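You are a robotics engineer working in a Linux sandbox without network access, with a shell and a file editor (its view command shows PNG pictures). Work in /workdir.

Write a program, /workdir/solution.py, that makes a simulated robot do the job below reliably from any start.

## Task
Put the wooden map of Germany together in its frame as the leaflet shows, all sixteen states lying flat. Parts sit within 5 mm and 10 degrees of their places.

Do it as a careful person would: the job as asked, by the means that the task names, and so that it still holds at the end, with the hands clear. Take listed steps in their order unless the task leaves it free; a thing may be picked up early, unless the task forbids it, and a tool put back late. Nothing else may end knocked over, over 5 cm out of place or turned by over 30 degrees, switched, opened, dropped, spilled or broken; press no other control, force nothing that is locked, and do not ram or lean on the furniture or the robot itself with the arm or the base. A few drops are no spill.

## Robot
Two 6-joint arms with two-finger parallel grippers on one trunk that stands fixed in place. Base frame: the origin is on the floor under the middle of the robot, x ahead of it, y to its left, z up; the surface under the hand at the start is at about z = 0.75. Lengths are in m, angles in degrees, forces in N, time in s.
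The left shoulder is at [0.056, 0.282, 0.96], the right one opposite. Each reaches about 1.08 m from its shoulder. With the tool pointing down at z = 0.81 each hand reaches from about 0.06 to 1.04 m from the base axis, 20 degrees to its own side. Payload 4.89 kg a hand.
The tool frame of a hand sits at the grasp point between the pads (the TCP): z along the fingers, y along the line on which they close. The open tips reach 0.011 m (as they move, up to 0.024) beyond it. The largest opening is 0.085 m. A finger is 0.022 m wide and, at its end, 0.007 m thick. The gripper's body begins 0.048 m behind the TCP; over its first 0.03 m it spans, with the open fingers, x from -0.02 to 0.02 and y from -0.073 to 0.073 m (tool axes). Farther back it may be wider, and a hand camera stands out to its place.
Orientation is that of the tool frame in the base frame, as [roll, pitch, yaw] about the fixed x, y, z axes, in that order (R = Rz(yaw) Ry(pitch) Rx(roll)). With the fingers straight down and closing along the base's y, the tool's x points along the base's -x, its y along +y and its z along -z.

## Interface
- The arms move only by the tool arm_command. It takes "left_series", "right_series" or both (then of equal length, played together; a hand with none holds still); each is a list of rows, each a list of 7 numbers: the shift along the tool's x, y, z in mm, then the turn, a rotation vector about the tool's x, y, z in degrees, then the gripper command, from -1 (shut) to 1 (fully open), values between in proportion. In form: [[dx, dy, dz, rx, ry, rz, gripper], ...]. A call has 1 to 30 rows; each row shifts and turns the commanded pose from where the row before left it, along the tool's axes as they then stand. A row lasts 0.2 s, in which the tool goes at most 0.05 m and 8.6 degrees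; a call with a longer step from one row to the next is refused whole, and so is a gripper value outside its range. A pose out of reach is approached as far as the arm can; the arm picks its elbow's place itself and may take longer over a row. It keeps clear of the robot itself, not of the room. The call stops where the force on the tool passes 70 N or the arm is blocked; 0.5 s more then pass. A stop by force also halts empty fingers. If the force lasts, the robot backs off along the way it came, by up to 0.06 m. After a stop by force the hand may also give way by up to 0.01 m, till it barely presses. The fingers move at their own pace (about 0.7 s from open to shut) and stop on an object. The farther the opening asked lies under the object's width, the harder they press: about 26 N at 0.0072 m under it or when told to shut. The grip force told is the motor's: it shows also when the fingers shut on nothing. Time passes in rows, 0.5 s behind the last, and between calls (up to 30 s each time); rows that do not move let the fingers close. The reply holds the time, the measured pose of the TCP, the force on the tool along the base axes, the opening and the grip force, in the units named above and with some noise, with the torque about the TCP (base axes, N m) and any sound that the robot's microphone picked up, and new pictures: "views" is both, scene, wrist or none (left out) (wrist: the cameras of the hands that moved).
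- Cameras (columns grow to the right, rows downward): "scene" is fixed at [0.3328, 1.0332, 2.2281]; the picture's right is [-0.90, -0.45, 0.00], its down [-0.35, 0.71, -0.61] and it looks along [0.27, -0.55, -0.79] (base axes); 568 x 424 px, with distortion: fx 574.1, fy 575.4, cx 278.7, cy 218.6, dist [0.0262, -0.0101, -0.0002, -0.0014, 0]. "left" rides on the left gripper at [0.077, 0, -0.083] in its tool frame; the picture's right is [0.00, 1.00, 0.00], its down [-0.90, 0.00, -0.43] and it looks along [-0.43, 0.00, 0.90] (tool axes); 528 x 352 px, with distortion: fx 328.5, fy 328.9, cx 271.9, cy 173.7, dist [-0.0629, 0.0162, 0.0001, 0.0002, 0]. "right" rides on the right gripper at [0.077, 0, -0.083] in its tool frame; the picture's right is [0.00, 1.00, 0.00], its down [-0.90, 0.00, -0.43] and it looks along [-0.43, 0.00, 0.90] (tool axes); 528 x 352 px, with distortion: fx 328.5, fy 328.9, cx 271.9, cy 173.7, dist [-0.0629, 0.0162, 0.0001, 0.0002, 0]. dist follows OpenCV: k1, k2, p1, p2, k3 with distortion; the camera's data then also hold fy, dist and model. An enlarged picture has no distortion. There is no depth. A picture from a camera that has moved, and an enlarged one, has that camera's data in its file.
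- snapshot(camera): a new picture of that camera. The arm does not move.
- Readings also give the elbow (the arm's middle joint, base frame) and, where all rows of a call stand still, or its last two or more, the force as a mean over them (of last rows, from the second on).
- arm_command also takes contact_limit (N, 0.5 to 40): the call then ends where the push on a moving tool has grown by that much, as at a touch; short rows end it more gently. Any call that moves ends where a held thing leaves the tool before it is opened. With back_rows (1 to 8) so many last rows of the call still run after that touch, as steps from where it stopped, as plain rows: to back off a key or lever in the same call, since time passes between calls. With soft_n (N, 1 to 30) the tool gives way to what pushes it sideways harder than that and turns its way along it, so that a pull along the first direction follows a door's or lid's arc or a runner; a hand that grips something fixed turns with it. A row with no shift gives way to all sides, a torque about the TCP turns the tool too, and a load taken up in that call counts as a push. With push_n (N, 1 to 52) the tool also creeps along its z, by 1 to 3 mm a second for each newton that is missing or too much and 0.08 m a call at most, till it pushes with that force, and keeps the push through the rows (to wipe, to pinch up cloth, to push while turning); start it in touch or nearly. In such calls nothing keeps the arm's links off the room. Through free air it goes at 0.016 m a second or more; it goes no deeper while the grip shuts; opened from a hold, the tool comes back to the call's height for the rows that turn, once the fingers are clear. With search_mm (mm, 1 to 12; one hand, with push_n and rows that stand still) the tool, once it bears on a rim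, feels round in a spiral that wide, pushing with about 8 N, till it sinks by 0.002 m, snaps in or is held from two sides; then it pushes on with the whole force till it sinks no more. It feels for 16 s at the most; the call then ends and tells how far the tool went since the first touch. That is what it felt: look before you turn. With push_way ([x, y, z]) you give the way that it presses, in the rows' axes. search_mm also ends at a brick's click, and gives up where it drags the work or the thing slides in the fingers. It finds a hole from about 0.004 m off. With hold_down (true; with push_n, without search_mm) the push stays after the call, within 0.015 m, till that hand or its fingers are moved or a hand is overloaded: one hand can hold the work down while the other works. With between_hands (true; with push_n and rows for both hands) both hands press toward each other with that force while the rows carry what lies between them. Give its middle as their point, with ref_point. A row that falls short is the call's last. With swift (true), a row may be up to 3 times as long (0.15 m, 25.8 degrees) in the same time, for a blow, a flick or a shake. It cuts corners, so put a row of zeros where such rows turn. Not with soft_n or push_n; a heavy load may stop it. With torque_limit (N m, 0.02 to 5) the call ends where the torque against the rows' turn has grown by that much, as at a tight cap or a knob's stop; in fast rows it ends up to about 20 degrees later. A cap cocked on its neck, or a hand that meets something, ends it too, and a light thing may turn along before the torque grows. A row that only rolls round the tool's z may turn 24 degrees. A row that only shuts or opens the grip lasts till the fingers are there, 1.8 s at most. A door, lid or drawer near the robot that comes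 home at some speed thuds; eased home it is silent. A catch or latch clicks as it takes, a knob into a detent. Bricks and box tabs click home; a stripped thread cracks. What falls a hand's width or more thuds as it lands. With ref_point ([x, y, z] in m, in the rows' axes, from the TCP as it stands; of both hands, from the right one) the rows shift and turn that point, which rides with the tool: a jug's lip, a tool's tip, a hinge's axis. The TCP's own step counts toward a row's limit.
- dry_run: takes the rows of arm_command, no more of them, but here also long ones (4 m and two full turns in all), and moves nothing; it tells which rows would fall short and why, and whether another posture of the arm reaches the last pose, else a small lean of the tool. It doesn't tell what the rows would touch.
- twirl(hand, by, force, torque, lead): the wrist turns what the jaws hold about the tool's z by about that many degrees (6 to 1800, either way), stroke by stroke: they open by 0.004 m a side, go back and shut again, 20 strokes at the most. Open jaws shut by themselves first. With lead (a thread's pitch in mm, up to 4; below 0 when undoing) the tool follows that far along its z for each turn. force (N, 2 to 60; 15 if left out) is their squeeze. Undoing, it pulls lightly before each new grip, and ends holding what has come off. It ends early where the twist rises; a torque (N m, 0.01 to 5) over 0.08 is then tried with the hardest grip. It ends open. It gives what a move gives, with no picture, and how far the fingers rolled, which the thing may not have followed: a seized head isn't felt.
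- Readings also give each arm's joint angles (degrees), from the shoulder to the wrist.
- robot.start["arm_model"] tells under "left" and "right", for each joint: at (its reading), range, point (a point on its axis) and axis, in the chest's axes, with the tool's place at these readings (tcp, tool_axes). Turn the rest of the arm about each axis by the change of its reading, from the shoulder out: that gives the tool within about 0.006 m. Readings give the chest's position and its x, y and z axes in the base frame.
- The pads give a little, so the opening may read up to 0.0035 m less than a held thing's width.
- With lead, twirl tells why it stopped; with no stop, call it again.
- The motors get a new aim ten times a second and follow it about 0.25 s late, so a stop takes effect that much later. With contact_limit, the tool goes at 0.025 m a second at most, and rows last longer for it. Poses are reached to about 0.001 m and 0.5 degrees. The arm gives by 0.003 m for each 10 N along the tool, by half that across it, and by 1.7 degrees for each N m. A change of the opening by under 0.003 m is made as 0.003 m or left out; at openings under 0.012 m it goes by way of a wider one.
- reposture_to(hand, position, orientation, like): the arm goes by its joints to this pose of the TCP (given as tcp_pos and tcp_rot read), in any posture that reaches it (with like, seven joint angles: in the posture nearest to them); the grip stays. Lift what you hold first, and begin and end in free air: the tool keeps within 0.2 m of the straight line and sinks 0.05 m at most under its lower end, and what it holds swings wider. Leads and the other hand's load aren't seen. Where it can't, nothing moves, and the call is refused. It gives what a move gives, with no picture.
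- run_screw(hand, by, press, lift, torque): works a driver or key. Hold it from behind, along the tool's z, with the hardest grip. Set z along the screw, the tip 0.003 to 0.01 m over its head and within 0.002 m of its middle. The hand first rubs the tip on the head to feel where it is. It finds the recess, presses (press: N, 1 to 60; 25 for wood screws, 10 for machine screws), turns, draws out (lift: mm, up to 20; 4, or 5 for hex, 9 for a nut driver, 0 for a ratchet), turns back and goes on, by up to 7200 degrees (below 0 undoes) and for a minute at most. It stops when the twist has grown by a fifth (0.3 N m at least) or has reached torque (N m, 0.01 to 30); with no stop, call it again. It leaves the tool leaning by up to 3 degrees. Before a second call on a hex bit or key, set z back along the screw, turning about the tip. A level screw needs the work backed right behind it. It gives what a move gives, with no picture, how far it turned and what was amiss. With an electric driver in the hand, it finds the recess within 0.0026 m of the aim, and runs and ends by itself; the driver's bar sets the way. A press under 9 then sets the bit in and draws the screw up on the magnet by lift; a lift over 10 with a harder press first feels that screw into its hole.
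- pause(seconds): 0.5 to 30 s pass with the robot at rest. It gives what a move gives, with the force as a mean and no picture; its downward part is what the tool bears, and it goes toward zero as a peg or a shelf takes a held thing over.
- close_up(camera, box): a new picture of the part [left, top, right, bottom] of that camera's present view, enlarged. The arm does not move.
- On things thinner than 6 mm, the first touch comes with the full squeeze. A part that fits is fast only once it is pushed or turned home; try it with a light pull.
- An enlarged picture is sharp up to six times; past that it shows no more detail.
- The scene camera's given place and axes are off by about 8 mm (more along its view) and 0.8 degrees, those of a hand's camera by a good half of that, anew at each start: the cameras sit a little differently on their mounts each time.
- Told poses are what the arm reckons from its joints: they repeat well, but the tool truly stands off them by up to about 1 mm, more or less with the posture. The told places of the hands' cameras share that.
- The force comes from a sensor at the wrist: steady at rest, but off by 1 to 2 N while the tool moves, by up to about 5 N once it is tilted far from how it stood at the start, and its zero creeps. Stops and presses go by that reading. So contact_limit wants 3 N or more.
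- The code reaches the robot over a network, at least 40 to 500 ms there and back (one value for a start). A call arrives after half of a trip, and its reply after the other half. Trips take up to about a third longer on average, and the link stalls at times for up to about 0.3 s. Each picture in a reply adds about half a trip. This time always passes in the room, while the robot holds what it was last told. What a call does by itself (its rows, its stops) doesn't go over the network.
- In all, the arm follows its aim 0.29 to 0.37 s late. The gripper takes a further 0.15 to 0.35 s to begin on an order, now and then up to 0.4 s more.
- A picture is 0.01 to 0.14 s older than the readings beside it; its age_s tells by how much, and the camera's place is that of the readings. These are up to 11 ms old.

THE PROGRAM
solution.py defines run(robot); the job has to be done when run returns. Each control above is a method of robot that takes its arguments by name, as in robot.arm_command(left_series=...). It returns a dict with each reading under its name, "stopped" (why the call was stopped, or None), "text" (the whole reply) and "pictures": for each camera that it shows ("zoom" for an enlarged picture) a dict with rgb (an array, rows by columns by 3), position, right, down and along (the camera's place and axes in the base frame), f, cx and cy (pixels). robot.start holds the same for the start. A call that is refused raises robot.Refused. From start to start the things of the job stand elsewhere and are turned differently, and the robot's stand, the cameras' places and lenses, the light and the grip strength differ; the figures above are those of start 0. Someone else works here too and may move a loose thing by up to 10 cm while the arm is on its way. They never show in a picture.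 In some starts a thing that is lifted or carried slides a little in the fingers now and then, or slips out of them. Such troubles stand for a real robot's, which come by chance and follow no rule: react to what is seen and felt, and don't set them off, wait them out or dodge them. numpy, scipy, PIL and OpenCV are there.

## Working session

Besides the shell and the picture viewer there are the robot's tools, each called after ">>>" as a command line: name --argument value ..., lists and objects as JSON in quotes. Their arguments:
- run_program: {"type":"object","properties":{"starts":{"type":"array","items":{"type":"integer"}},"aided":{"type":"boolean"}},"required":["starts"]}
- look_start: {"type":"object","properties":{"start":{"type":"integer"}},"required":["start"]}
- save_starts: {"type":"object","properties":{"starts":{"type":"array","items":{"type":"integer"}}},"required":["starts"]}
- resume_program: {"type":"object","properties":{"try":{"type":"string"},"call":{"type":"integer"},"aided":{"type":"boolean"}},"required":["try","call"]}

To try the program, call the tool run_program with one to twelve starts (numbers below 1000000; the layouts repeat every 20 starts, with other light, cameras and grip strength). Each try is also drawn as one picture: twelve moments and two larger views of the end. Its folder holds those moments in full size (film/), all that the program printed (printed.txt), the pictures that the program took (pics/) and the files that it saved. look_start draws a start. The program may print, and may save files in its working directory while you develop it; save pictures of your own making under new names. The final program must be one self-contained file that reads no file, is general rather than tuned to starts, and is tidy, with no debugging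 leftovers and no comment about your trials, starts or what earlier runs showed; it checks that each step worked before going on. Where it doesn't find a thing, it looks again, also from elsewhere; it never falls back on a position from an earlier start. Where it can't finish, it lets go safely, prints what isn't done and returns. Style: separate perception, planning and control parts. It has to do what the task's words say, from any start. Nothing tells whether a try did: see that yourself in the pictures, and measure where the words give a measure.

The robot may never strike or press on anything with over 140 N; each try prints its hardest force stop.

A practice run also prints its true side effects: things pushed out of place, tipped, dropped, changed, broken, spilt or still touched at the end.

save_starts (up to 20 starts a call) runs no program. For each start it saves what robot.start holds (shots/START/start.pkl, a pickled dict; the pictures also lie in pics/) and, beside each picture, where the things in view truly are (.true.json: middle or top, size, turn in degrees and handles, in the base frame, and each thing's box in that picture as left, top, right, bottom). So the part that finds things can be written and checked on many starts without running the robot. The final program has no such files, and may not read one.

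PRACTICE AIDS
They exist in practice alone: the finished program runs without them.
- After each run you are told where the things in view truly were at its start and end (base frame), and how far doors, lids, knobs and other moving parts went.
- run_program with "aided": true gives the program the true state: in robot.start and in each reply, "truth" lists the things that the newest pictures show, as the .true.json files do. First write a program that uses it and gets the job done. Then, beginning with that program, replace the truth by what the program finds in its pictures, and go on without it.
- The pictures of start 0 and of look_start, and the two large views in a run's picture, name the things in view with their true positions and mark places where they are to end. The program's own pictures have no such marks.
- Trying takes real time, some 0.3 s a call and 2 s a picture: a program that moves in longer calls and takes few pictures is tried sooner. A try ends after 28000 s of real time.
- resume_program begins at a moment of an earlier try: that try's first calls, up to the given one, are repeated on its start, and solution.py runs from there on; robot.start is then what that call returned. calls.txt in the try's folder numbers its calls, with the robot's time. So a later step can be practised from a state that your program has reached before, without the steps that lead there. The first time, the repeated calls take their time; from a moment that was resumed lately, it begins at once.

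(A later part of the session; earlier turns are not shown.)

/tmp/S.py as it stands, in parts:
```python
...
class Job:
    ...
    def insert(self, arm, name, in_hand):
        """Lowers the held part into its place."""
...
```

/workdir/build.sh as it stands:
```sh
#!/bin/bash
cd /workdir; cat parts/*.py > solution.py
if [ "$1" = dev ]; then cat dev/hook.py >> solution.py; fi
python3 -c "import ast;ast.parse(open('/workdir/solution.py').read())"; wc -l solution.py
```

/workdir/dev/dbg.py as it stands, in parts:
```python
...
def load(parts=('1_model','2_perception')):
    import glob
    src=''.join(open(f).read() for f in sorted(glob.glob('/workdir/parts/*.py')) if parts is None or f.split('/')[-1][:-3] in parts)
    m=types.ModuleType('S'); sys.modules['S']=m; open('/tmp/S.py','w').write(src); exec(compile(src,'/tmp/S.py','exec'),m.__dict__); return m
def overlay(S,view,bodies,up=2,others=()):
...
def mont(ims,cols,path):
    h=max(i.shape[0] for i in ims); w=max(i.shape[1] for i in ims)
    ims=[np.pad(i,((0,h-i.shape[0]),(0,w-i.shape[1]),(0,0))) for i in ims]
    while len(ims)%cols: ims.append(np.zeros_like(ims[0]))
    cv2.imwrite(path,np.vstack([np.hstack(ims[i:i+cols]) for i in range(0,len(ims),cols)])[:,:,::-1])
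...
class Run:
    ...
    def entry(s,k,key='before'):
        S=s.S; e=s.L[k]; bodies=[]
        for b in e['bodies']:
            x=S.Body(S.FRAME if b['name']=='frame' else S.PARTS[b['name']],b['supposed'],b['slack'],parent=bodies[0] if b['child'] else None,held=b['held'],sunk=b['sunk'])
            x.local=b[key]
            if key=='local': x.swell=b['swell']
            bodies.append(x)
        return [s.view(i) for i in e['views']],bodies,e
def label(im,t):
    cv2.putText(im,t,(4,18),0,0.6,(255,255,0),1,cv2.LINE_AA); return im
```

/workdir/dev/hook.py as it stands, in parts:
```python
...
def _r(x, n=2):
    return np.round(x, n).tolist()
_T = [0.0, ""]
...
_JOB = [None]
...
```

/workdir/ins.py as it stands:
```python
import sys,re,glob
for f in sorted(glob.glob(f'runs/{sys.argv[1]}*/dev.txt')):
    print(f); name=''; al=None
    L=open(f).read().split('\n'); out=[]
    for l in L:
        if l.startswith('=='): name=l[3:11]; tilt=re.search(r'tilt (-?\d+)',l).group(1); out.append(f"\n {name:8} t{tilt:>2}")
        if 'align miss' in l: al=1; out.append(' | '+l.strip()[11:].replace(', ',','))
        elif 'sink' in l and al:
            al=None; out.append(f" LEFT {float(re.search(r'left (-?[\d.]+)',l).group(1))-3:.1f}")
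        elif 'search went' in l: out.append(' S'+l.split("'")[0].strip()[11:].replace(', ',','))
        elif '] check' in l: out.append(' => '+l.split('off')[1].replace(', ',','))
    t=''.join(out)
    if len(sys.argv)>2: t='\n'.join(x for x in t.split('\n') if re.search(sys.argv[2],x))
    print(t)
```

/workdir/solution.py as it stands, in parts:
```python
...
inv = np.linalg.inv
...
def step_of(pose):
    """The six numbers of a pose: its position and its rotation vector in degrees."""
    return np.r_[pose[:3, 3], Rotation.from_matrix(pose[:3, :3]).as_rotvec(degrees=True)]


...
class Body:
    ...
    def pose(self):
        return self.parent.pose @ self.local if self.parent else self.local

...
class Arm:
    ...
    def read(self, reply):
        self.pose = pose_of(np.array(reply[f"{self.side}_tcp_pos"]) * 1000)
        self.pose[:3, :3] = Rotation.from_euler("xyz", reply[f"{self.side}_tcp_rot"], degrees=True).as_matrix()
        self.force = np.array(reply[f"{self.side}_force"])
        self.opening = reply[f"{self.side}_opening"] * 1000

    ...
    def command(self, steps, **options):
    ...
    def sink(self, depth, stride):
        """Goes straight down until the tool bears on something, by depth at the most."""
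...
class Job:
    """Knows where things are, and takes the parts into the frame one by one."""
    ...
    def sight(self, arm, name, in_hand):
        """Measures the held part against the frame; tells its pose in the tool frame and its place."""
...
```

```bash
cd /workdir && awk '/^== Rhineland/{f=1} /^== Hesse/{f=0} f' runs/009_start101/dev.txt | cut -c1-220 | head -90; python3 ins.py 009 'Berl|Brem|Hamb|Saar' | cut -c1-330
```

```text
== Rhineland-Palatinate left cost 1.2 tilt 0 heading 77->22 direct True t=351.2 cpu=11
  [72] lying v61 Rhineland- sup 0.98/131 cred 0.98 at [672.1, 397.0, 753.8] -32.8 lean 0.2 moved [0.1, -0.1, -0.6]
      sink 20.0 went [0.9, 0.3, -20.1] left -0.1 F [-1.0, -0.2, 1.0] op 26.4
  [73] held v62 Rhineland- sup 0.98/90 slid [-0.56, -0.54, 0.01] [-0.0, -0.2, 1.9] off [0.5, 1.0, 34.9, 0.3, -0.1, -1.7]
     [74] register v62 frame 1.00/97 [0.6, -0.0, 0.2, 0.0, -0.1, -0.0] nb 1.0 1.0 1.0 1.0 1.0 1.0 1.0 0.4
  !! follow: the arm fell short t=371.8 at [616.0, 78.0, 810.0] op 11.9
  !! insert: the arm fell short t=371.8
  !! follow: the arm fell short t=373.3 at [614.0, 79.0, 813.0] op 11.9
  !! carry: the arm fell short t=373.3
recognise right v63 missing ['Rhinelan'] t=383.0
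recognise right v64 missing [] t=385.8
== Rhineland-Palatinate left cost 1.2 tilt 0 heading -29->-28 direct True t=385.8 cpu=12
  [75] lying v65 Rhineland- sup 0.84/151 cred 0.84 at [615.8, 79.0, 750.3] -88.4 lean 0.1 moved [1.1, -1.0, -0.8]
  !! follow: stopped in row 8 (left hand): the force on the tool changed by as much as was asked; the commanded pose now lies on the row's line, as far along as th t=400.1 at [616.0, 78.0, 788.0] op 26.4
      sink 20.0 went [0.3, -0.3, -15.9] left 4.1 F [-0.1, -0.7, 0.1] op 26.4
  !! take: the fingers missed the knob t=401.8
  [76] lying v67 Rhineland- sup 0.88/153 cred 0.88 at [615.9, 79.5, 751.5] -88.6 lean 0.2 moved [0.1, -0.1, 0.5]
recognise left v66 missing [] t=410.2
== Rhineland-Palatinate left cost 1.5 tilt 0 heading 21->22 direct True t=410.2 cpu=13
  [77] lying v68 Rhineland- sup 0.82/135 cred 0.82 at [615.2, 79.1, 751.7] -88.6 lean 0.3 moved [-0.7, -0.3, 0.2]
      sink 20.0 went [0.1, 0.2, -20.2] left -0.2 F [0.1, -0.6, -0.4] op 26.1
  !! take: the fingers missed the knob t=419.0
  [78] lying v70 Rhineland- sup 0.86/153 cred 0.86 at [616.0, 79.4, 751.4] -88.6 lean 0.2 moved [0.1, -0.2, 0.4]
recognise left v69 missing [] t=427.2
== Rhineland-Palatinate right cost 2.5 tilt 0 heading 131->132 direct True t=427.2 cpu=14
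  [79] lying v71 Rhineland- sup 0.81/151 cred 0.81 at [614.9, 79.3, 751.3] -88.4 lean 0.1 moved [-1.1, -0.0, -0.1]
  !! follow: stopped in row 8 (right hand): the force on the tool changed by as much as was asked; the commanded pose now lies on the row's line, as far along as t t=440.8 at [616.0, 79.0, 789.0] op 26.4
      sink 20.0 went [0.1, 0.0, -16.2] left 3.8 F [-0.3, 0.5, 0.6] op 26.4
  !! take: the fingers missed the knob t=442.8
  [80] lying v73 Rhineland- sup 0.86/153 cred 0.86 at [615.9, 79.5, 751.2] -88.6 lean 0.2 moved [0.1, -0.1, 0.2]
recognise left v72 missing [] t=455.9
== Rhineland-Palatinate left cost 2.8 tilt 0 heading -49->-48 direct True t=455.9 cpu=14
  [81] lying v74 Rhineland- sup 0.84/153 cred 0.84 at [615.6, 79.4, 750.9] -88.5 lean 0.1 moved [-0.4, -0.1, -0.3]
  !! follow: stopped in row 8 (left hand): the force on the tool changed by as much as was asked; the commanded pose now lies on the row's line, as far along as th t=463.6 at [615.0, 80.0, 789.0] op 26.1
      sink 20.0 went [0.1, 0.2, -16.6] left 3.4 F [-0.1, -0.8, 0.7] op 26.1
  !! take: the fingers missed the knob t=465.3
  [82] lying v76 Rhineland- sup 0.89/153 cred 0.89 at [616.0, 79.3, 751.3] -88.6 lean 0.2 moved [0.1, -0.1, 0.4]
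recognise left v75 missing [] t=474.5
== Rhineland-Palatinate left cost 3.4 tilt 0 heading 31->32 direct True t=474.5 cpu=15
  [83] lying v77 Rhineland- sup 0.77/143 cred 0.77 at [615.7, 79.2, 751.0] -88.5 lean 0.3 moved [-0.3, -0.1, -0.3]
      sink 20.0 went [0.2, 0.1, -20.4] left -0.4 F [-0.6, -0.3, 0.8] op 26.1
  !! take: the fingers missed the knob t=483.6
  [84] lying v79 Rhineland- sup 0.88/153 cred 0.88 at [615.8, 79.5, 751.2] -88.6 lean 0.2 moved [0.2, -0.1, 0.3]
recognise left v78 missing [] t=492.2
runs/009_start101/dev.txt
 Saarland t 0 | [0.13,-0.09,-0.14] rot [-0.1,0.2,-0.1] aim [-0.3,0.0,0.1] LEFT 2.8 S [0.5,-7.1,-2.6] F [-2.7,1.7,8.1] =>  [-1.0,-1.2,-0.5,-0.7,-1.3,-0.3]
 Berlin l t 0 | [-0.11,0.02,-0.72] rot [0.3,-0.9,0.0] aim [0.6,0.1,0.7] LEFT 6.1 S [-2.1,1.9,-5.6] F [0.3,-3.2,7.6] =>  [-1.0,-1.0,-0.3,0.2,0.4,-0.0]
 Bremen r t 0 | [-0.33,0.54,0.03] rot [0.3,1.3,0.0] aim [-0.4,-0.3,-0.0] LEFT 6.0 S [1.6,-3.8,-6.1] F [-1.1,1.6,0.8] =>  [0.9,1.3,0.4,0.2,0.7,-0.0]
 Hamburg  t 0 | [0.04,0.03,-0.56] rot [0.5,1.3,-0.0] aim [-0.8,0.3,0.6] LEFT 5.5 S [-3.9,0.6,-5.9] F [0.2,1.2,0.6] =>  [0.3,-1.7,-0.1,-0.4,0.2,-0.0]
runs/009_start102/dev.txt
 Saarland t 0 | [-0.17,0.01,-0.17] rot [0.3,0.6,-0.1] aim [-0.2,0.2,0.2] LEFT -0.1 =>  [-0.3,-0.0,-0.7,-0.3,0.3,0.1]
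 Berlin l t12 | [-0.14,-0.19,0.54] rot [0.7,-1.0,0.1] aim [0.8,0.7,-0.4] LEFT 6.4 S [5.0,0.6,-7.5] F [-5.9,3.7,6.9] =>  [0.4,0.8,1.2,-0.4,0.7,-0.0]
 Bremen r t12
 Bremen r t12 | [-0.24,0.0,-0.36] rot [-0.5,-0.9,0.0] aim [0.8,-0.3,0.4] LEFT 4.6 S [1.9,-3.3,-5.1] F [-0.8,0.0,1.1] =>  [1.4,1.4,0.2,0.3,-0.0,0.0]
 Hamburg  t12 | [0.0,-0.04,-0.44] rot [-1.2,0.9,-0.1] aim [-0.6,-0.7,0.4] LEFT 0.2 =>  [1.1,1.3,0.1,0.0,-0.1,-0.0]
runs/009_start109/dev.txt
 Saarland t 0 | [-0.06,0.1,-0.1] rot [0.0,-0.4,-0.2] aim [0.3,-0.1,0.1] LEFT 0.7 =>  [0.4,0.0,-0.7,-0.0,-0.6,-0.3]
 Berlin r t12 | [-0.21,-0.06,-0.29] rot [-0.0,0.4,0.0] aim [-0.1,0.0,0.3] LEFT 5.1 S [-4.6,-1.1,-5.8] F [11.2,3.4,7.2]
 Berlin r t 0 | [0.08,0.24,-0.32] rot [0.5,0.4,0.0] aim [-0.3,0.1,0.3] LEFT 5.2 S [2.0,-0.3,-6.1] F [-0.7,-0.5,0.9] =>  [0.7,1.0,-0.2,0.8,0.2,0.0]
 Bremen r t 0 | [0.16,-0.12,-0.4] rot [0.4,1.1,-0.0] aim [-0.8,0.4,0.4] LEFT 5.9 S [-2.7,-4.7,-6.2] F [-1.1,-1.6,10.0] =>  [1.4,-1.6,0.2,-0.3,-0.3,0.0]
 Hamburg  t 0
 Hamburg  t 0 | [0.02,0.35,-0.82] rot [0.2,0.1,-0.0] aim [-0.1,-0.2,0.8] LEFT 6.8 S [0.6,-1.6,-6.8] F [-0.1,1.1,1.5] =>  [1.9,-0.3,0.0,-0.1,-0.1,0.0]
runs/009_start110/dev.txt
 Saarland t 0 | [0.14,0.11,-0.55] rot [0.4,0.5,0.2] aim [-0.4,0.1,0.5] LEFT 0.2 =>  [-0.0,0.2,-0.6,-0.0,-0.4,-0.1]
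 Berlin l t12 | [0.02,-0.02,0.45] rot [-0.4,1.3,0.0] aim [-0.9,-0.2,-0.5] LEFT 5.2 S [-1.3,0.7,-5.5] F [-2.6,-2.2,8.8] =>  [0.4,0.2,0.1,-0.2,-0.0,0.0]
 Bremen r t 6 | [0.04,0.0,-0.97] rot [-1.3,-2.5,-0.1] aim [1.5,-0.8,1.1] LEFT 5.6 S [1.0,-4.5,-5.7] F [-0.6,0.1,0.3] =>  [1.5,0.8,0.6,1.2,-1.5,0.0]
 Hamburg  t 6 | [-0.03,0.12,-0.13] rot [-0.8,0.1,-0.0] aim [-0.1,-0.6,0.1] LEFT -0.2 =>  [0.1,0.5,-0.0,0.1,-0.2,0.0]
runs/009_start112/dev.txt
 Saarland t 0 | [0.43,0.34,-0.41] rot [0.3,0.4,-0.1] aim [-0.7,-0.1,0.4] LEFT 0.7 =>  [-0.5,0.4,-0.7,-0.3,0.1,-0.2]
 Berlin l t 6 | [0.1,-0.08,1.46] rot [1.5,-1.6,0.1] aim [0.9,1.1,-1.4] LEFT 3.6 S [3.8,2.5,-3.5] F [-12.6,-5.9,10.6]
 Berlin r t 0
 Berlin l t 6 | [-0.15,-0.1,0.06] rot [0.2,-0.8,0.0] aim [0.7,0.2,-0.1] LEFT 6.3 S [-2.7,-0.3,-5.8] F [0.2,-0.3,1.2] =>  [-0.5,-0.9,-0.9,1.2,-0.5,-0.0]
 Bremen r t 6 | [-0.58,0.66,-0.2] rot [1.1,-0.9,-0.0] aim [1.2,0.0,0.3] LEFT 6.1 S [-0.9,-5.1,-5.7] F [-1.6,0.8,-0.2] =>  [2.6,0.5,0.0,0.5,0.7,0.0]
 Hamburg  t 6 | [0.09,-0.1,-0.13] rot [-0.1,1.0,0.0] aim [-0.7,0.1,0.1] LEFT 6.4 S [-0.5,0.2,-6.1] F [-0.1,0.1,0.9] =>  [0.4,0.5,-0.1,0.3,-0.3,0.0]
runs/009_start116/dev.txt
 Saarland t 0 | [0.16,0.03,-0.02] rot [0.6,0.7,-0.1] aim [-0.6,0.4,0.0] LEFT 0.8 =>  [0.0,0.2,-0.2,0.2,0.4,0.4]
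 Berlin l t 0 | [-0.7,0.54,0.26] rot [0.7,-0.4,-0.1] aim [0.9,-0.1,-0.2] LEFT 6.5 S [0.5,0.9,-6.8] F [2.5,3.1,8.3] =>  [-0.1,-0.2,0.4,-2.0,0.7,-0.0]
 Bremen r t 0 | [0.5,0.29,-1.13] rot [0.6,-1.6,-0.0] aim [0.5,0.1,1.2] LEFT 6.1 S [-0.7,-0.3,-6.0] F [0.0,-0.3,0.5] =>  [-0.1,-0.3,0.7,0.4,-0.2,0.0]
 Hamburg  t 0 | [0.08,-0.3,0.21] rot [-0.5,-0.2,0.0] aim [0.1,-0.0,-0.2] LEFT -0.2 =>  [0.0,-0.3,0.4,-0.2,-0.1,0.0]
```

```bash
cd /workdir && grep -n "search went" runs/009*/dev.txt | cut -c1-480 | head -8; head -30 runs/009_start101/calls.txt | cut -c1-250
```

```text
runs/009_start101/dev.txt:122:      search went [0.5, -7.1, -2.6] F [-2.7, 1.7, 8.1] 'time: 347.2\nleft_tcp_pos: [0.5856, 0.0788, 0.7911]\nleft_tcp_rot: [179.9, 14.7, 112.1]\nleft_force: [-2.7, 1.7, 8.1]\nleft_mean force: [-0.62, -1.09, 7.51]\nleft_ft_torque: [0.04, -0.07, 0.08]\nleft_opening: 0.0119\nleft_grasp_force: 43.7\nleft_joint angles: [16.1, 32.0, 0.0, 110.7, 152.0, 78.6, -50.8]\nlef'
runs/009_start101/dev.txt:215:      search went [-2.1, 1.9, -5.6] F [0.3, -3.2, 7.6] 'time: 629.5\nleft_tcp_pos: [0.7092, -0.0727, 0.7926]\nleft_tcp_rot: [180.0, 1.4, -177.1]\nleft_force: [0.3, -3.2, 7.6]\nleft_mean force: [-0.3, 0.1, 7.18]\nleft_ft_torque: [-0.08, -0.04, 0.06]\nleft_opening: 0.0119\nleft_grasp_force: 43.9\nleft_joint angles: [27.9, 54.8, 0.0, 61.3, 117.3, 90.7, 30.9]\nleft_e'
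runs/009_start101/dev.txt:228:      search went [1.6, -3.8, -6.1] F [-1.1, 1.6, 0.8] 'time: 674.3\nleft_tcp_pos: [0.4796, 0.479, 0.9608]\nleft_tcp_rot: [179.6, -0.1, -179.7]\nleft_force: [-0.7, -0.8, 0.4]\nleft_mean force: [-0.48, -0.67, -0.18]\nleft_ft_torque: [0.12, -0.1, 0.02]\nleft_opening: 0.0205\nleft_grasp_force: 0.0\nleft_joint angles: [-26.2, -6.3, 0.0, 123.6, 117.4, 90.4, -25.9]\nle'
runs/009_start101/dev.txt:241:      search went [-3.9, 0.6, -5.9] F [0.2, 1.2, 0.6] 'time: 710.4\nleft_tcp_pos: [0.4795, 0.479, 0.9608]\nleft_tcp_rot: [179.6, -0.1, -179.7]\nleft_force: [-0.2, -0.9, 0.6]\nleft_mean force: [-0.2, -0.62, -0.03]\nleft_ft_torque: [0.14, -0.02, 0.02]\nleft_opening: 0.0205\nleft_grasp_force: 0.0\nleft_joint angles: [-26.2, -6.3, 0.0, 123.6, 117.4, 90.4, -25.9]\nle'
runs/009_start102/dev.txt:192:      search went [5.0, 0.6, -7.5] F [-5.9, 3.7, 6.9] 'time: 585.9\nleft_tcp_pos: [0.8368, -0.0617, 0.7937]\nleft_tcp_rot: [179.2, 13.7, 179.8]\nleft_force: [-5.9, 3.7, 6.9]\nleft_mean force: [-0.84, 0.49, 7.1]\nleft_ft_torque: [0.11, -0.09, 0.02]\nleft_opening: 0.012\nleft_grasp_force: 28.1\nleft_joint angles: [25.1, 66.0, 0.0, 42.6, 120.7, 96.5, 24.3]\nleft_el'
runs/009_start102/dev.txt:210:      search went [1.9, -3.3, -5.1] F [-0.8, 0.0, 1.1] 'time: 634.5\nleft_tcp_pos: [0.48, 0.4802, 0.953]\nleft_tcp_rot: [-179.8, 0.1, 179.8]\nleft_force: [0.3, -0.5, -0.3]\nleft_mean force: [0.06, -0.08, -0.05]\nleft_ft_torque: [0.08, 0.0, 0.01]\nleft_opening: 0.0208\nleft_grasp_force: 0.1\nleft_joint angles: [-26.7, -5.6, 0.0, 124.3, 118.6, 89.7, -27.0]\nleft_el'
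runs/009_start109/dev.txt:187:      search went [-4.6, -1.1, -5.8] F [11.2, 3.4, 7.2] 'time: 684.2\nleft_tcp_pos: [0.4784, 0.4782, 0.9602]\nleft_tcp_rot: [179.9, 0.1, -179.8]\nleft_force: [0.9, -0.3, 1.0]\nleft_mean force: [1.26, -0.27, 0.98]\nleft_ft_torque: [0.04, 0.13, 0.0]\nleft_opening: 0.0203\nleft_grasp_force: 0.0\nleft_joint angles: [-26.4, -6.5, 0.0, 123.8, 117.5, 90.0, -26.2]\nleft_e'
runs/009_start109/dev.txt:202:      search went [2.0, -0.3, -6.1] F [-0.7, -0.5, 0.9] 'time: 731.1\nleft_tcp_pos: [0.4784, 0.4782, 0.9603]\nleft_tcp_rot: [179.9, 0.1, -179.8]\nleft_force: [1.3, -0.3, 1.0]\nleft_mean force: [1.34, -0.26, 1.35]\nleft_ft_torque: [0.05, 0.18, 0.0]\nleft_opening: 0.0203\nleft_grasp_force: 0.0\nleft_joint angles: [-26.4, -6.5, 0.0, 123.8, 117.5, 90.0, -26.2]\nleft_e'
1 2.3 s arm_command
2 4.2 s arm_command
3 6.7 s arm_command
4 6.7 s close_up
5 9.8 s arm_command
6 10.0 s close_up
7 14.1 s arm_command
8 14.2 s close_up
9 18.0 s arm_command
10 18.1 s close_up
11 22.2 s arm_command
12 22.3 s close_up
13 25.9 s arm_command
14 26.0 s close_up
15 26.8 s close_up
16 27.2 s close_up
17 27.5 s close_up
18 29.8 s arm_command
19 29.9 s close_up
20 30.8 s close_up
21 30.9 s close_up
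22 31.1 s close_up
23 34.4 s arm_command
24 36.6 s arm_command
25 40.5 s arm_command
26 40.6 s close_up
27 44.8 s arm_command
28 44.9 s close_up
29 48.7 s arm_command
30 48.8 s close_up
```

```bash
cd /workdir && f=$(ls shots/*/pics/*.true.json | head -1); echo $f; head -c 900 $f; echo; awk '/^== Berlin/{f=1} f' runs/009_start110/dev.txt | cut -c1-230; grep -n "stopped in row" -m1 runs/009_start110/dev.txt
```

```text
shots/0/pics/000_left.true.json
{"time_s": 0.0, "things": [{"name": "map frame", "centre": [0.77, 0.052, 0.757], "size": [0.26, 0.33, 0.013], "yaw": -90.0, "tilt": 0, "foot_top_z": [0.75, 0.763], "box": [-3, 128, 211, 354]}, {"name": "bavaria piece", "centre": [0.68, 0.297, 0.766], "size": [0.119, 0.126, 0.024], "yaw": -20.0, "tilt": 0, "foot_top_z": [0.754, 0.778], "box": [236, 144, 361, 237]}, {"name": "lower saxony piece", "centre": [0.674, -0.173, 0.766], "size": [0.119, 0.099, 0.024], "yaw": -157.0, "tilt": 0, "foot_top_z": [0.754, 0.778]}, {"name": "north rhine-westphalia piece", "centre": [0.876, -0.332, 0.766], "size": [0.087, 0.084, 0.024], "yaw": -88.0, "tilt": 0, "foot_top_z": [0.754, 0.778]}, {"name": "baden-wuerttemberg piece", "centre": [0.898, 0.292, 0.766], "size": [0.07, 0.087, 0.024], "yaw": -158.0, "tilt": 0, "foot_top_z": [0.754, 0.778], "box": [254, 310, 325, 347]}, {"name": "brandenburg piece", "c
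== Berlin left cost 4.6 tilt 12 heading -0->2 direct True t=555.4 cpu=16
  [101] lying v81 Berlin sup 1.00/117 cred 1.00 at [790.5, 190.1, 754.1] 0.0 lean 0.0 moved [-0.0, -0.4, 0.1]
      sink 20.0 went [0.0, -0.1, -20.0] left 0.0 F [-0.9, 1.6, 0.8] op 26.3
  [102] held v82 Berlin sup 0.96/119 slid [-0.44, -0.58, -0.13] [-0.3, 0.3, 0.1] off [0.1, 1.4, 38.6, 0.2, 0.2, 90.1]
     [103] register v82 frame 1.00/170 [0.7, -0.2, 0.1, -0.1, -0.1, -0.1] nb 1.0 1.0 1.0 0.9 1.0 0.9 1.0 1.0 1.0
  [104] held v84 Berlin sup 1.00/119 slid [0.14, -0.05, -0.16] [-0.2, 0.1, 0.1] off [0.5, 1.6, 10.1, 0.2, -0.1, 90.1]
     [105] register v84 frame 1.00/92 [0.0, 0.1, -0.3, 0.0, 0.0, -0.0] nb 1.0 1.0 0.9 1.0 0.9 1.0 1.0
      align miss [0.02, -0.02, 0.45] rot [-0.4, 1.3, 0.0] aim [-0.9, -0.2, -0.5]
  !! follow: stopped in row 9 (left hand): the force on the tool changed by as much as was asked; the commanded pose now lies on the row's line, as far along as th t=590.1 at [816.0, -119.0, 800.0] op 12.0
      sink 13.4 went [0.2, 0.0, -5.2] left 8.2 F [-0.7, 0.6, 1.0] op 12.0
      search went [-1.3, 0.7, -5.5] F [-2.6, -2.2, 8.8] 'time: 607.7\nleft_tcp_pos: [0.8149, -0.1186, 0.7949]\nleft_tcp_rot: [-179.2, 11.3, -176.1]\nleft_force: [-2.6, -2.2, 8.8]\nleft_mean force: [-1.23, 1.16, 7.88]\nleft_ft_torq
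     [106] register v86 frame 0.54/160 [-1.2, -0.5, 0.5, -0.1, -0.1, -0.2] nb 1.0 1.0 1.0 1.0 1.0 1.0 0.9 0.8 1.0
  [107] check v86 Berlin sup 0.99/166 off [0.4, 0.2, 0.1, -0.2, -0.0, 0.0]
== Bremen right cost 2.7 tilt 6 heading -10->21 direct True t=612.3 cpu=17
  [108] lying v88 Bremen sup 0.97/117 cred 0.97 at [762.3, -335.0, 754.0] -0.0 lean 0.0 moved [-0.2, -0.0, -0.0]
      sink 20.0 went [-0.4, 0.1, -19.7] left 0.3 F [0.3, 0.7, 0.3] op 26.3
  [109] held v89 Bremen sup 1.00/92 slid [-0.05, 0.06, -0.13] [0.0, 0.1, -0.0] off [-0.7, -1.6, 35.7, -0.7, -0.2, 120.0]
     [110] register v89 frame 0.57/76 [-0.0, 0.3, -0.4, 0.2, 0.1, 0.2] nb 1.0 1.0 0.9 1.0 1.0 1.0 1.0 1.0
  [111] held v91 Bremen sup 0.90/92 slid [-0.06, -0.3, -0.14] [-0.0, 0.2, 0.0] off [-0.6, -0.5, 9.0, -0.5, 0.0, 119.8]
     [112] register v91 frame 0.38/39 [0.2, 0.2, 0.2, -0.0, -0.0, 0.0] nb 1.0 1.0 1.0 1.0 1.0 1.0 0.9
      align miss [0.04, 0.0, -0.97] rot [-1.3, -2.5, -0.1] aim [1.5, -0.8, 1.1]
  !! follow: stopped in row 8 (right hand): the force on the tool changed by as much as was asked; the commanded pose now lies on the row's line, as far along as t t=651.1 at [835.0, -4.0, 799.0] op 11.5
      sink 12.0 went [0.3, 0.2, -3.4] left 8.6 F [-0.5, 0.2, -0.2] op 11.5
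      search went [1.0, -4.5, -5.7] F [-0.6, 0.1, 0.3] 'time: 660.0\nleft_tcp_pos: [0.4803, 0.4811, 0.9563]\nleft_tcp_rot: [180.0, 0.0, 179.9]\nleft_force: [-1.1, 1.5, -0.3]\nleft_mean force: [-0.96, 1.15, -0.24]\nleft_ft_torque: 
     [113] register v93 frame 0.93/100 [2.5, 0.2, 0.2, -0.2, 0.2, 0.3] nb 1.0 0.2 1.0 0.9 1.0 0.7 0.5 1.0
  [114] check v93 Bremen sup 0.91/165 off [1.5, 0.8, 0.6, 1.2, -1.5, 0.0]
== Hamburg right cost 2.7 tilt 6 heading -20->-18 direct True t=664.1 cpu=18
  [115] lying v95 Hamburg sup 1.00/117 cred 1.00 at [902.8, -354.7, 754.0] 0.5 lean 0.0 moved [-0.5, 0.2, -0.0]
      sink 20.0 went [-0.2, -0.1, -20.0] left 0.0 F [0.2, 0.1, 0.2] op 25.5
  [116] held v96 Hamburg sup 1.00/98 slid [-0.46, -0.26, -0.29] [0.0, 0.3, 0.0] off [-0.2, 0.4, 37.4, -0.0, 0.3, 90.1]
     [117] register v96 frame 0.85/110 [-0.2, -0.1, 0.2, 0.0, 0.0, -0.0] nb 1.0 1.0 1.0 0.9 1.0 0.9 1.0 1.0 0.7
  [118] held v98 Hamburg sup 0.99/99 slid [0.17, -0.17, -0.14] [-0.0, 0.2, 0.0] off [-0.5, 0.7, 9.8, -0.1, 0.5, 90.1]
     [119] register v98 frame 0.81/57 [-0.1, -0.1, -0.2, 0.0, -0.1, -0.1] nb 1.0 1.0 1.0 1.0 1.0 1.0 0.7 1.0 0.8
      align miss [-0.03, 0.12, -0.13] rot [-0.8, 0.1, -0.0] aim [-0.1, -0.6, 0.1]
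  !! follow: stopped in row 15 (right hand): the force on the tool changed by as much as was asked; the commanded pose now lies on the row's line, as far along as  t=695.0 at [856.0, -33.0, 794.0] op 12.0
      sink 12.9 went [0.2, -0.2, -10.1] left 2.8 F [0.6, 0.3, 0.8] op 12.0
     [120] register v100 frame 0.81/139 [-0.2, 0.1, 0.0, -0.1, 0.1, 0.0] nb 1.0 1.0 0.9 1.0 1.0 1.0 1.0 1.0 0.8
  [121] check v100 Hamburg sup 0.93/165 off [0.1, 0.5, -0.0, 0.1, -0.2, 0.0]
28:  !! follow: stopped in row 14 (right hand): the force on the tool changed by as much as was asked; the commanded pose now lies on the row's line, as far along as  t=117.6 at [780.0, 22.0, 796.0] op 11.5
```

```bash
cd /workdir && cat > t16.py <<'E'
import sys; sys.path.insert(0,'dev')
from dbg import *
S=load(None); R=Run(S,sys.argv[1]); ims=[]
for k in map(int,sys.argv[2:]):
    vs,bs,e=R.entry(k,'local'); vs2,bs2,e2=R.entry(k+1,'local')
    ims.append(label(cv2.resize(vs[-1].rgb.astype('u1'),None,fx=2,fy=2,interpolation=cv2.INTER_CUBIC),f"v{vs[-1].index}"))
    ims.append(overlay(S,vs[-1],bs2+bs,2))
mont(ims,2,'v/a.png')
E
python3 t16.py 009_start110 104 111; cat dev/dbg.py
```

```text
import numpy as np,cv2,pickle,json,types,sys
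def load(parts=('1_model','2_perception')):
    import glob
    src=''.join(open(f).read() for f in sorted(glob.glob('/workdir/parts/*.py')) if parts is None or f.split('/')[-1][:-3] in parts)
    m=types.ModuleType('S'); sys.modules['S']=m; open('/tmp/S.py','w').write(src); exec(compile(src,'/tmp/S.py','exec'),m.__dict__); return m
def overlay(S,view,bodies,up=2,others=()):
    o=cv2.resize(view.rgb.clip(0,255).astype('u1'),None,fx=up,fy=up,interpolation=cv2.INTER_CUBIC)
    cs,_=cv2.findContours(view.fingers,cv2.RETR_LIST,cv2.CHAIN_APPROX_SIMPLE); cv2.drawContours(o,[c*up for c in cs],-1,(255,0,255),1)
    cover=S.Cover(view,[*bodies,*others])
    for b in bodies:
        m=S.EdgeMatch(view,b,cover,0.4); px=view.project(S.transform(b.pose,m.points)); ok=m.on_edge()
        for p,k in zip(px,ok):
            x,y=np.round((p+0.5)*up-0.5).astype(int); o[y:y+1+(not k),x:x+1+(not k)]=(0,255,0) if k else (255,0,0)
    return o
def mont(ims,cols,path):
    h=max(i.shape[0] for i in ims); w=max(i.shape[1] for i in ims)
    ims=[np.pad(i,((0,h-i.shape[0]),(0,w-i.shape[1]),(0,0))) for i in ims]
    while len(ims)%cols: ims.append(np.zeros_like(ims[0]))
    cv2.imwrite(path,np.vstack([np.hstack(ims[i:i+cols]) for i in range(0,len(ims),cols)])[:,:,::-1])
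TN={'Bavaria':'bavaria piece','Lower Saxony':'lower saxony piece','North Rhine-Westphalia':'north rhine-westphalia piece','Baden-Wuerttemberg':'baden-wuerttemberg piece','Brandenburg':'brandenburg piece','Mecklenburg':'mecklenburg piece','Saxony-Anhalt':'saxony-anhalt piece','Hesse':'hesse piece','Rhineland-Palatinate':'rhineland-palatinate piece','Saxony':'saxony piece','Thuringia':'thuringia piece','Schleswig-Holstein':'schleswig-holstein piece','Saarland':'saarland piece','Hamburg':'hamburg peg','Bremen':'bremen peg'}
def true_pose(S,name,t):
    sh=S.PARTS[name]; c=(sh.outline.max(0)+sh.outline.min(0))/2
    return S.flat_pose(t['centre'][0]*1000,t['centre'][1]*1000,t['foot_top_z'][0]*1000,t['yaw'])@S.flat_pose(-c[0],-c[1])
def start_view(S,s,side):
    d=pickle.load(open(f'/workdir/shots/{s}/start.pkl','rb')); p=dict(d['pictures'][side])
    K=np.array([[p['f'],0,p['cx']],[0,p['fy'],p['cy']],[0,0,1]]); K2=K.copy(); K2[1,1]=p['f']
    p['rgb']=cv2.undistort(p['rgb'],K,np.array(p['dist']),None,K2)
    tool=S.pose_of(np.array(d[side+'_tcp_pos'])*1000); tool[:3,:3]=S.Rotation.from_euler('xyz',d[side+'_tcp_rot'],degrees=True).as_matrix()
    v=S.View(p,np.eye(4),tool,85); v.fingers|=S.widened((p['rgb'].max(2)<30).astype('u1')*(np.arange(352)[:,None]>215).astype('u1'),1)*0
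    T={}
    for c in('scene','left','right'):
        for t in json.load(open(f'/workdir/shots/{s}/pics/000_{c}.true.json'))['things']: T[t['name']]=t
    return v,T
class Run:
    def __init__(s,S,path):
        import glob
        path=sorted(glob.glob(f'/workdir/runs/{path}*'))[0]
        s.S=S; s.V,s.L=pickle.load(open(path+'/log.pkl','rb'))
    def view(s,i):
        pic,c,tool,op=s.V[i]; p=dict(pic); p['rgb']=cv2.imdecode(pic['png'],1); v=s.S.View(p,c,tool,op); v.index=i; return v
    def entry(s,k,key='before'):
        S=s.S; e=s.L[k]; bodies=[]
        for b in e['bodies']:
            x=S.Body(S.FRAME if b['name']=='frame' else S.PARTS[b['name']],b['supposed'],b['slack'],parent=bodies[0] if b['child'] else None,held=b['held'],sunk=b['sunk'])
            x.local=b[key]
            if key=='local': x.swell=b['swell']
            bodies.append(x)
        return [s.view(i) for i in e['views']],bodies,e
def label(im,t):
    cv2.putText(im,t,(4,18),0,0.6,(255,255,0),1,cv2.LINE_AA); return im
```

View /workdir/v/a.png

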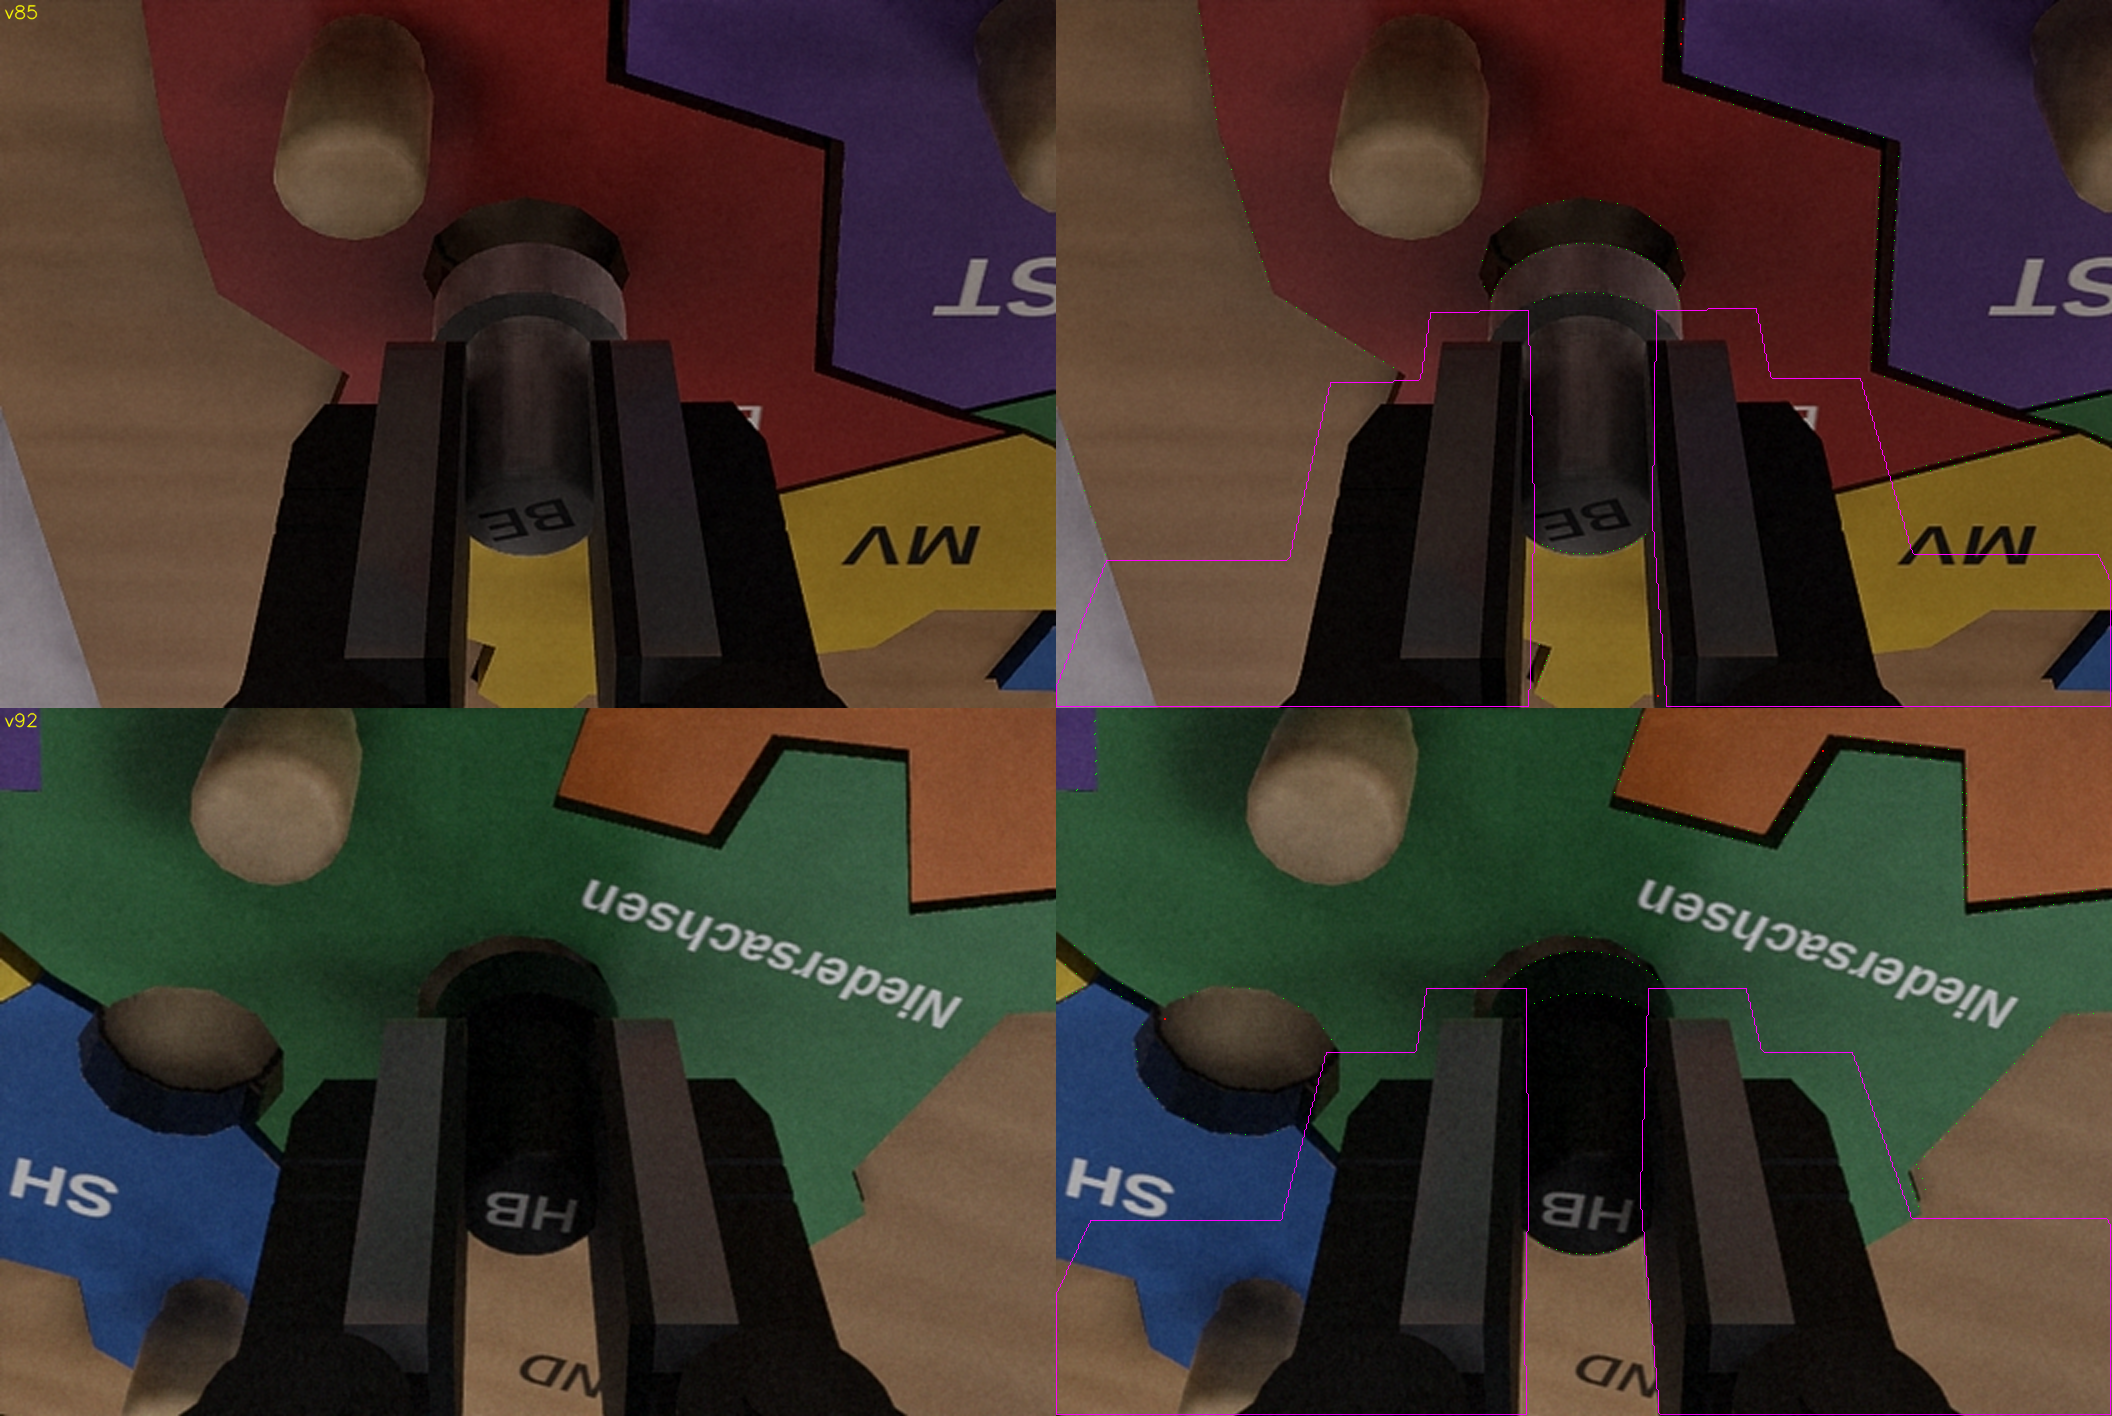

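```bash
cd /workdir && awk '$2>575 && $2<612' runs/009_start110/calls.txt; awk '$2>635 && $2<664' runs/009_start110/calls.txt; cat > mkexp.py <<'E'
# builds an experimental solution.py that begins from a logged state
import sys,pickle,glob,numpy as np
run,k,body=sys.argv[1],int(sys.argv[2]),sys.argv[3]
V,L=pickle.load(open(glob.glob(f'runs/{run}*')[0]+'/log.pkl','rb'))
corr={}
for pic,c,tool,op in V:
    if not np.allclose(c,np.eye(4)): corr[round(float(c[0,3]),6)]=c
cs=list(corr.values())
e=L[k]
def A(x): return 'np.array('+repr(np.asarray(x).tolist())+')'
def D(d): return '{'+','.join(f'{n!r}:{A(p)}' for n,p in d.items())+'}'
st=open(glob.glob(f'runs/{run}*')[0]+'/dev.txt').read()
d=pickle.load(open('shots/0/start.pkl','rb'))
src=''.join(open(f).read() for f in sorted(glob.glob('parts/*.py')))
lens={s:None for s in('left','right')}
src+=f'''
_CORR=[{A(cs[0])},{A(cs[1])}]
_FRAME={A(e["frame"])}
_SEATED={D(e["seated"])}
_LOOSE={D(e["loose"])}
_BODY={A(e["bodies"][-1]["pose"])}
_TOOL={A(V[e["views"][0]][2])}
def make_job(robot):
    st=dict(robot.start); st["pictures"]={{s:robot.snapshot(camera=s)["pictures"][s] for s in ("left","right")}}
    class R:
        start=st
        def __getattr__(self,n): return getattr(robot,n)
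    job=Job(R())
    for a,c in zip(job.arms,_CORR): a.correction=c; a.jaws=0 if a.opening<15 else round(a.opening)
    job.frame=_FRAME; job.seated=dict(_SEATED); job.loose=dict(_LOOSE)
    return job
'''+open(body).read()+open('dev/hook.py').read()
open('solution.py','w').write(src)
E
cat > e1.py <<'E'
def run(robot):
    print(list(robot.start.keys()))
    job=make_job(robot); _JOB[0]=job; arm=job.left; name="Berlin"
    in_hand=inv(_TOOL)@_BODY
    in_hand,place=job.sight(arm,name,in_hand)
    def where(): return _r(step_of(inv(place)@arm.pose@in_hand),2)
    print("start",where())
    arm.sink(13,1.0); print(_T[1]); print(where())
    h2,p2=job.sight(arm,name,in_hand); print("seen",_r(step_of(inv(p2)@arm.pose@h2)))
    for f in (6,10,15):
        down=[float(x) for x in -arm.pose[2,:3]]
        try: arm.command([np.zeros(6)]*6,push_n=f,push_way=down)
        except Interrupted as e: print("int",e)
        print(f,where(),_r(arm.force)); 
        if f==6: print(_T[1])
        arm.aim=arm.pose
        h2,p2=job.sight(arm,name,in_hand); print("seen",_r(step_of(inv(p2)@arm.pose@h2)))
E
python3 mkexp.py 009_start110 104 e1.py
```

```text
286 576.5 s arm_command
287 579.7 s arm_command
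288 580.0 s close_up
289 580.5 s close_up
290 583.2 s arm_command
291 583.5 s close_up
292 583.9 s close_up
293 585.9 s arm_command
294 587.5 s arm_command
295 590.1 s arm_command
296 607.7 s arm_command
297 609.9 s arm_command
309 637.7 s arm_command
310 638.0 s close_up
311 638.4 s close_up
312 641.4 s arm_command
313 641.7 s close_up
314 642.1 s close_up
315 644.1 s arm_command
316 645.6 s arm_command
317 647.2 s arm_command
318 648.7 s arm_command
319 651.1 s arm_command
320 660.0 s arm_command
321 662.0 s arm_command
```

>>> resume_program --try "009_start110" --call 294

```text
start 110: the program ran to its end; ended at 604 s after 16 calls; force stops 0; side effects: map be is still touched; picture: runs/010_start110/film.png
truly, at the start (base frame, m): map frame middle [0.762, -0.047, 0.757], turned -88.0 degrees; bavaria piece middle [0.676, 0.203, 0.766], turned -21.0 degrees; lower saxony piece middle [0.673, -0.273, 0.766], turned -157.0 degrees; north rhine-westphalia piece middle [0.837, -0.455, 0.766], turned -14.0 degrees; baden-wuerttemberg piece middle [0.893, 0.192, 0.766], turned -159.0 degrees; brandenburg piece middle [0.671, 0.344, 0.766], turned -154.0 degrees; mecklenburg piece middle [0.654, -0.429, 0.766], turned -95.0 degrees; saxony-anhalt piece middle [1.022, -0.412, 0.762], turned -17.0 degrees; hesse piece middle [0.887, 0.461, 0.762], turned -113.0 degrees; rhineland-palatinate piece middle [0.773, 0.348, 0.766], turned -32.0 degrees; saxony piece middle [0.64, -0.541, 0.762], turned -176.0 degrees; thuringia piece middle [0.837, -0.339, 0.766], turned 167.0 degrees; schleswig-holstein piece middle [0.848, 0.274, 0.766], turned -113.0 degrees; saarland piece middle [0.785, 0.241, 0.766], turned -72.0 degrees; hamburg peg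 middle [0.902, -0.354, 0.766], turned -149.0 degrees; bremen peg middle [0.762, -0.334, 0.766], turned -108.0 degrees
truly, at the end (base frame, m): map frame middle [0.762, -0.047, 0.757], turned -88.0 degrees; bavaria piece middle [0.676, -0.073, 0.77], turned -88.0 degrees; lower saxony piece middle [0.821, -0.013, 0.77], turned -88.0 degrees; north rhine-westphalia piece middle [0.772, 0.022, 0.77], turned -89.0 degrees; brandenburg piece middle [0.817, -0.11, 0.77], turned -89.0 degrees; mecklenburg piece middle [0.873, -0.095, 0.77], turned -88.0 degrees; saxony-anhalt piece middle [0.798, -0.08, 0.77], turned -88.0 degrees; hesse piece middle [0.738, -0.012, 0.77], turned -88.0 degrees; rhineland-palatinate piece middle [0.714, 0.03, 0.77], turned -89.0 degrees; saxony piece middle [0.757, -0.123, 0.77], turned -88.0 degrees; thuringia piece middle [0.756, -0.067, 0.77], turned -89.0 degrees; schleswig-holstein piece middle [0.881, -0.028, 0.77], turned -88.0 degrees; saarland piece middle [0.691, 0.04, 0.77], turned -88.0 degrees; bremen peg middle [0.762, -0.334, 0.766], turned -108.0 degrees; berlin peg middle [0.82, -0.12, 0.77], turned -70.0 degrees; white map tray middle [0.768, -0.352, 0.754], turned -90.0 degrees
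'right_tcp_rot', 'right_force', 'right_mean force', 'right_ft_torque', 'right_opening', 'right_grasp_force', 'right_joint angles', 'right_elbow', "left joints allow a turn about the tool's z of", 'chest position', 'chest axes', 'pictures', 'arm_model']
start [-0.04, -0.04, 10.61, -0.07, 1.35, 0.0]
time: 592.2
left_tcp_pos: [0.816, -0.1194, 0.7997]
left_tcp_rot: [-179.3, 11.0, -178.3]
left_force: [-0.8, 0.5, -0.3]
left_ft_torque: [-0.08, -0.14, -0.01]
left_opening: 0.012
left_grasp_force: 39.8
left_joint angles: [28.5, 70.0, 0.0, 32.5, 112.4, 94.9, 29.7]
left_elbow: [0.408, 0.2229, 1.1051]
right_tcp_pos: [0.4811, -0.4801, 0.961]
right_tcp_rot: [-179.6, -0.1, -179.6]
right_force: [0.1, 0.2, 0.1]
right_ft_torque: [-0.05, 0.01, 0.0]
right_opening: 0.0216
right_grasp_force: 0.0
right_joint angles: [-26.2, -6.0, 0.0, 123.3, 117.4, 90.4, -26.7]
right_elbow: [0.0231, -0.394, 1.3829]
left joints allow a turn about the tool's z of: [200.0, -140.0]
chest position: [-0.0001, -0.0001, 0.96]
chest axes: [[1.0, 0.0, 0.0], [0.0, 1.0, 0.0], [0.0, 0.0, 1.0]]
stopped in row 9 (left hand): the force on the tool changed by as much as was asked; the commanded pose now lies on the row's line, as far along as the tool got
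[0.15, -0.14, 4.51, -0.07, 1.35, 0.0]
seen [0.15, -0.17, 4.72, -0.04, 1.22, 0.0]
6 [0.61, -0.25, 3.71, -0.07, 1.25, 0.0] [-2.7, 2.1, 6.8]
time: 595.6
left_tcp_pos: [0.8164, -0.1195, 0.7989]
left_tcp_rot: [-179.3, 11.1, -178.3]
left_force: [-2.7, 2.1, 6.8]
left_mean force: [-2.31, 1.65, 5.0]
left_ft_torque: [-0.07, -0.1, -0.02]
left_opening: 0.012
left_grasp_force: 40.1
left_joint angles: [28.5, 70.1, 0.0, 32.6, 112.7, 95.0, 29.7]
left_elbow: [0.408, 0.2229, 1.1051]
right_tcp_pos: [0.4809, -0.48, 0.9611]
right_tcp_rot: [-179.6, -0.1, -179.6]
right_force: [-0.1, 0.2, 0.1]
right_mean force: [0.0, 0.1, 0.12]
right_ft_torque: [-0.04, -0.02, 0.01]
right_opening: 0.0216
right_grasp_force: 0.1
right_joint angles: [-26.2, -6.0, 0.0, 123.3, 117.4, 90.4, -26.7]
right_elbow: [0.0231, -0.394, 1.3829]
left joints allow a turn about the tool's z of: [200.0, -140.0]
chest position: [-0.0003, -0.0001, 0.96]
chest axes: [[1.0, 0.0, 0.0002], [0.0, 1.0, -0.0001], [-0.0002, 0.0001, 1.0]]
seen [7.96, -0.15, 5.19, -0.13, -24.03, -0.03]
10 [0.67, -0.45, 0.32, -0.07, 1.15, 0.0] [-2.7, 2.6, 8.1]
seen [7.87, -0.11, 1.9, -0.17, -23.37, -0.04]
15 [0.9, -0.55, 0.23, -0.07, 0.95, 0.0] [-4.5, 3.6, 15.2]
seen [7.89, -0.14, 1.93, -0.12, -23.69, -0.02]
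robot time 604, real 57, cpu 4, pictures 10
```

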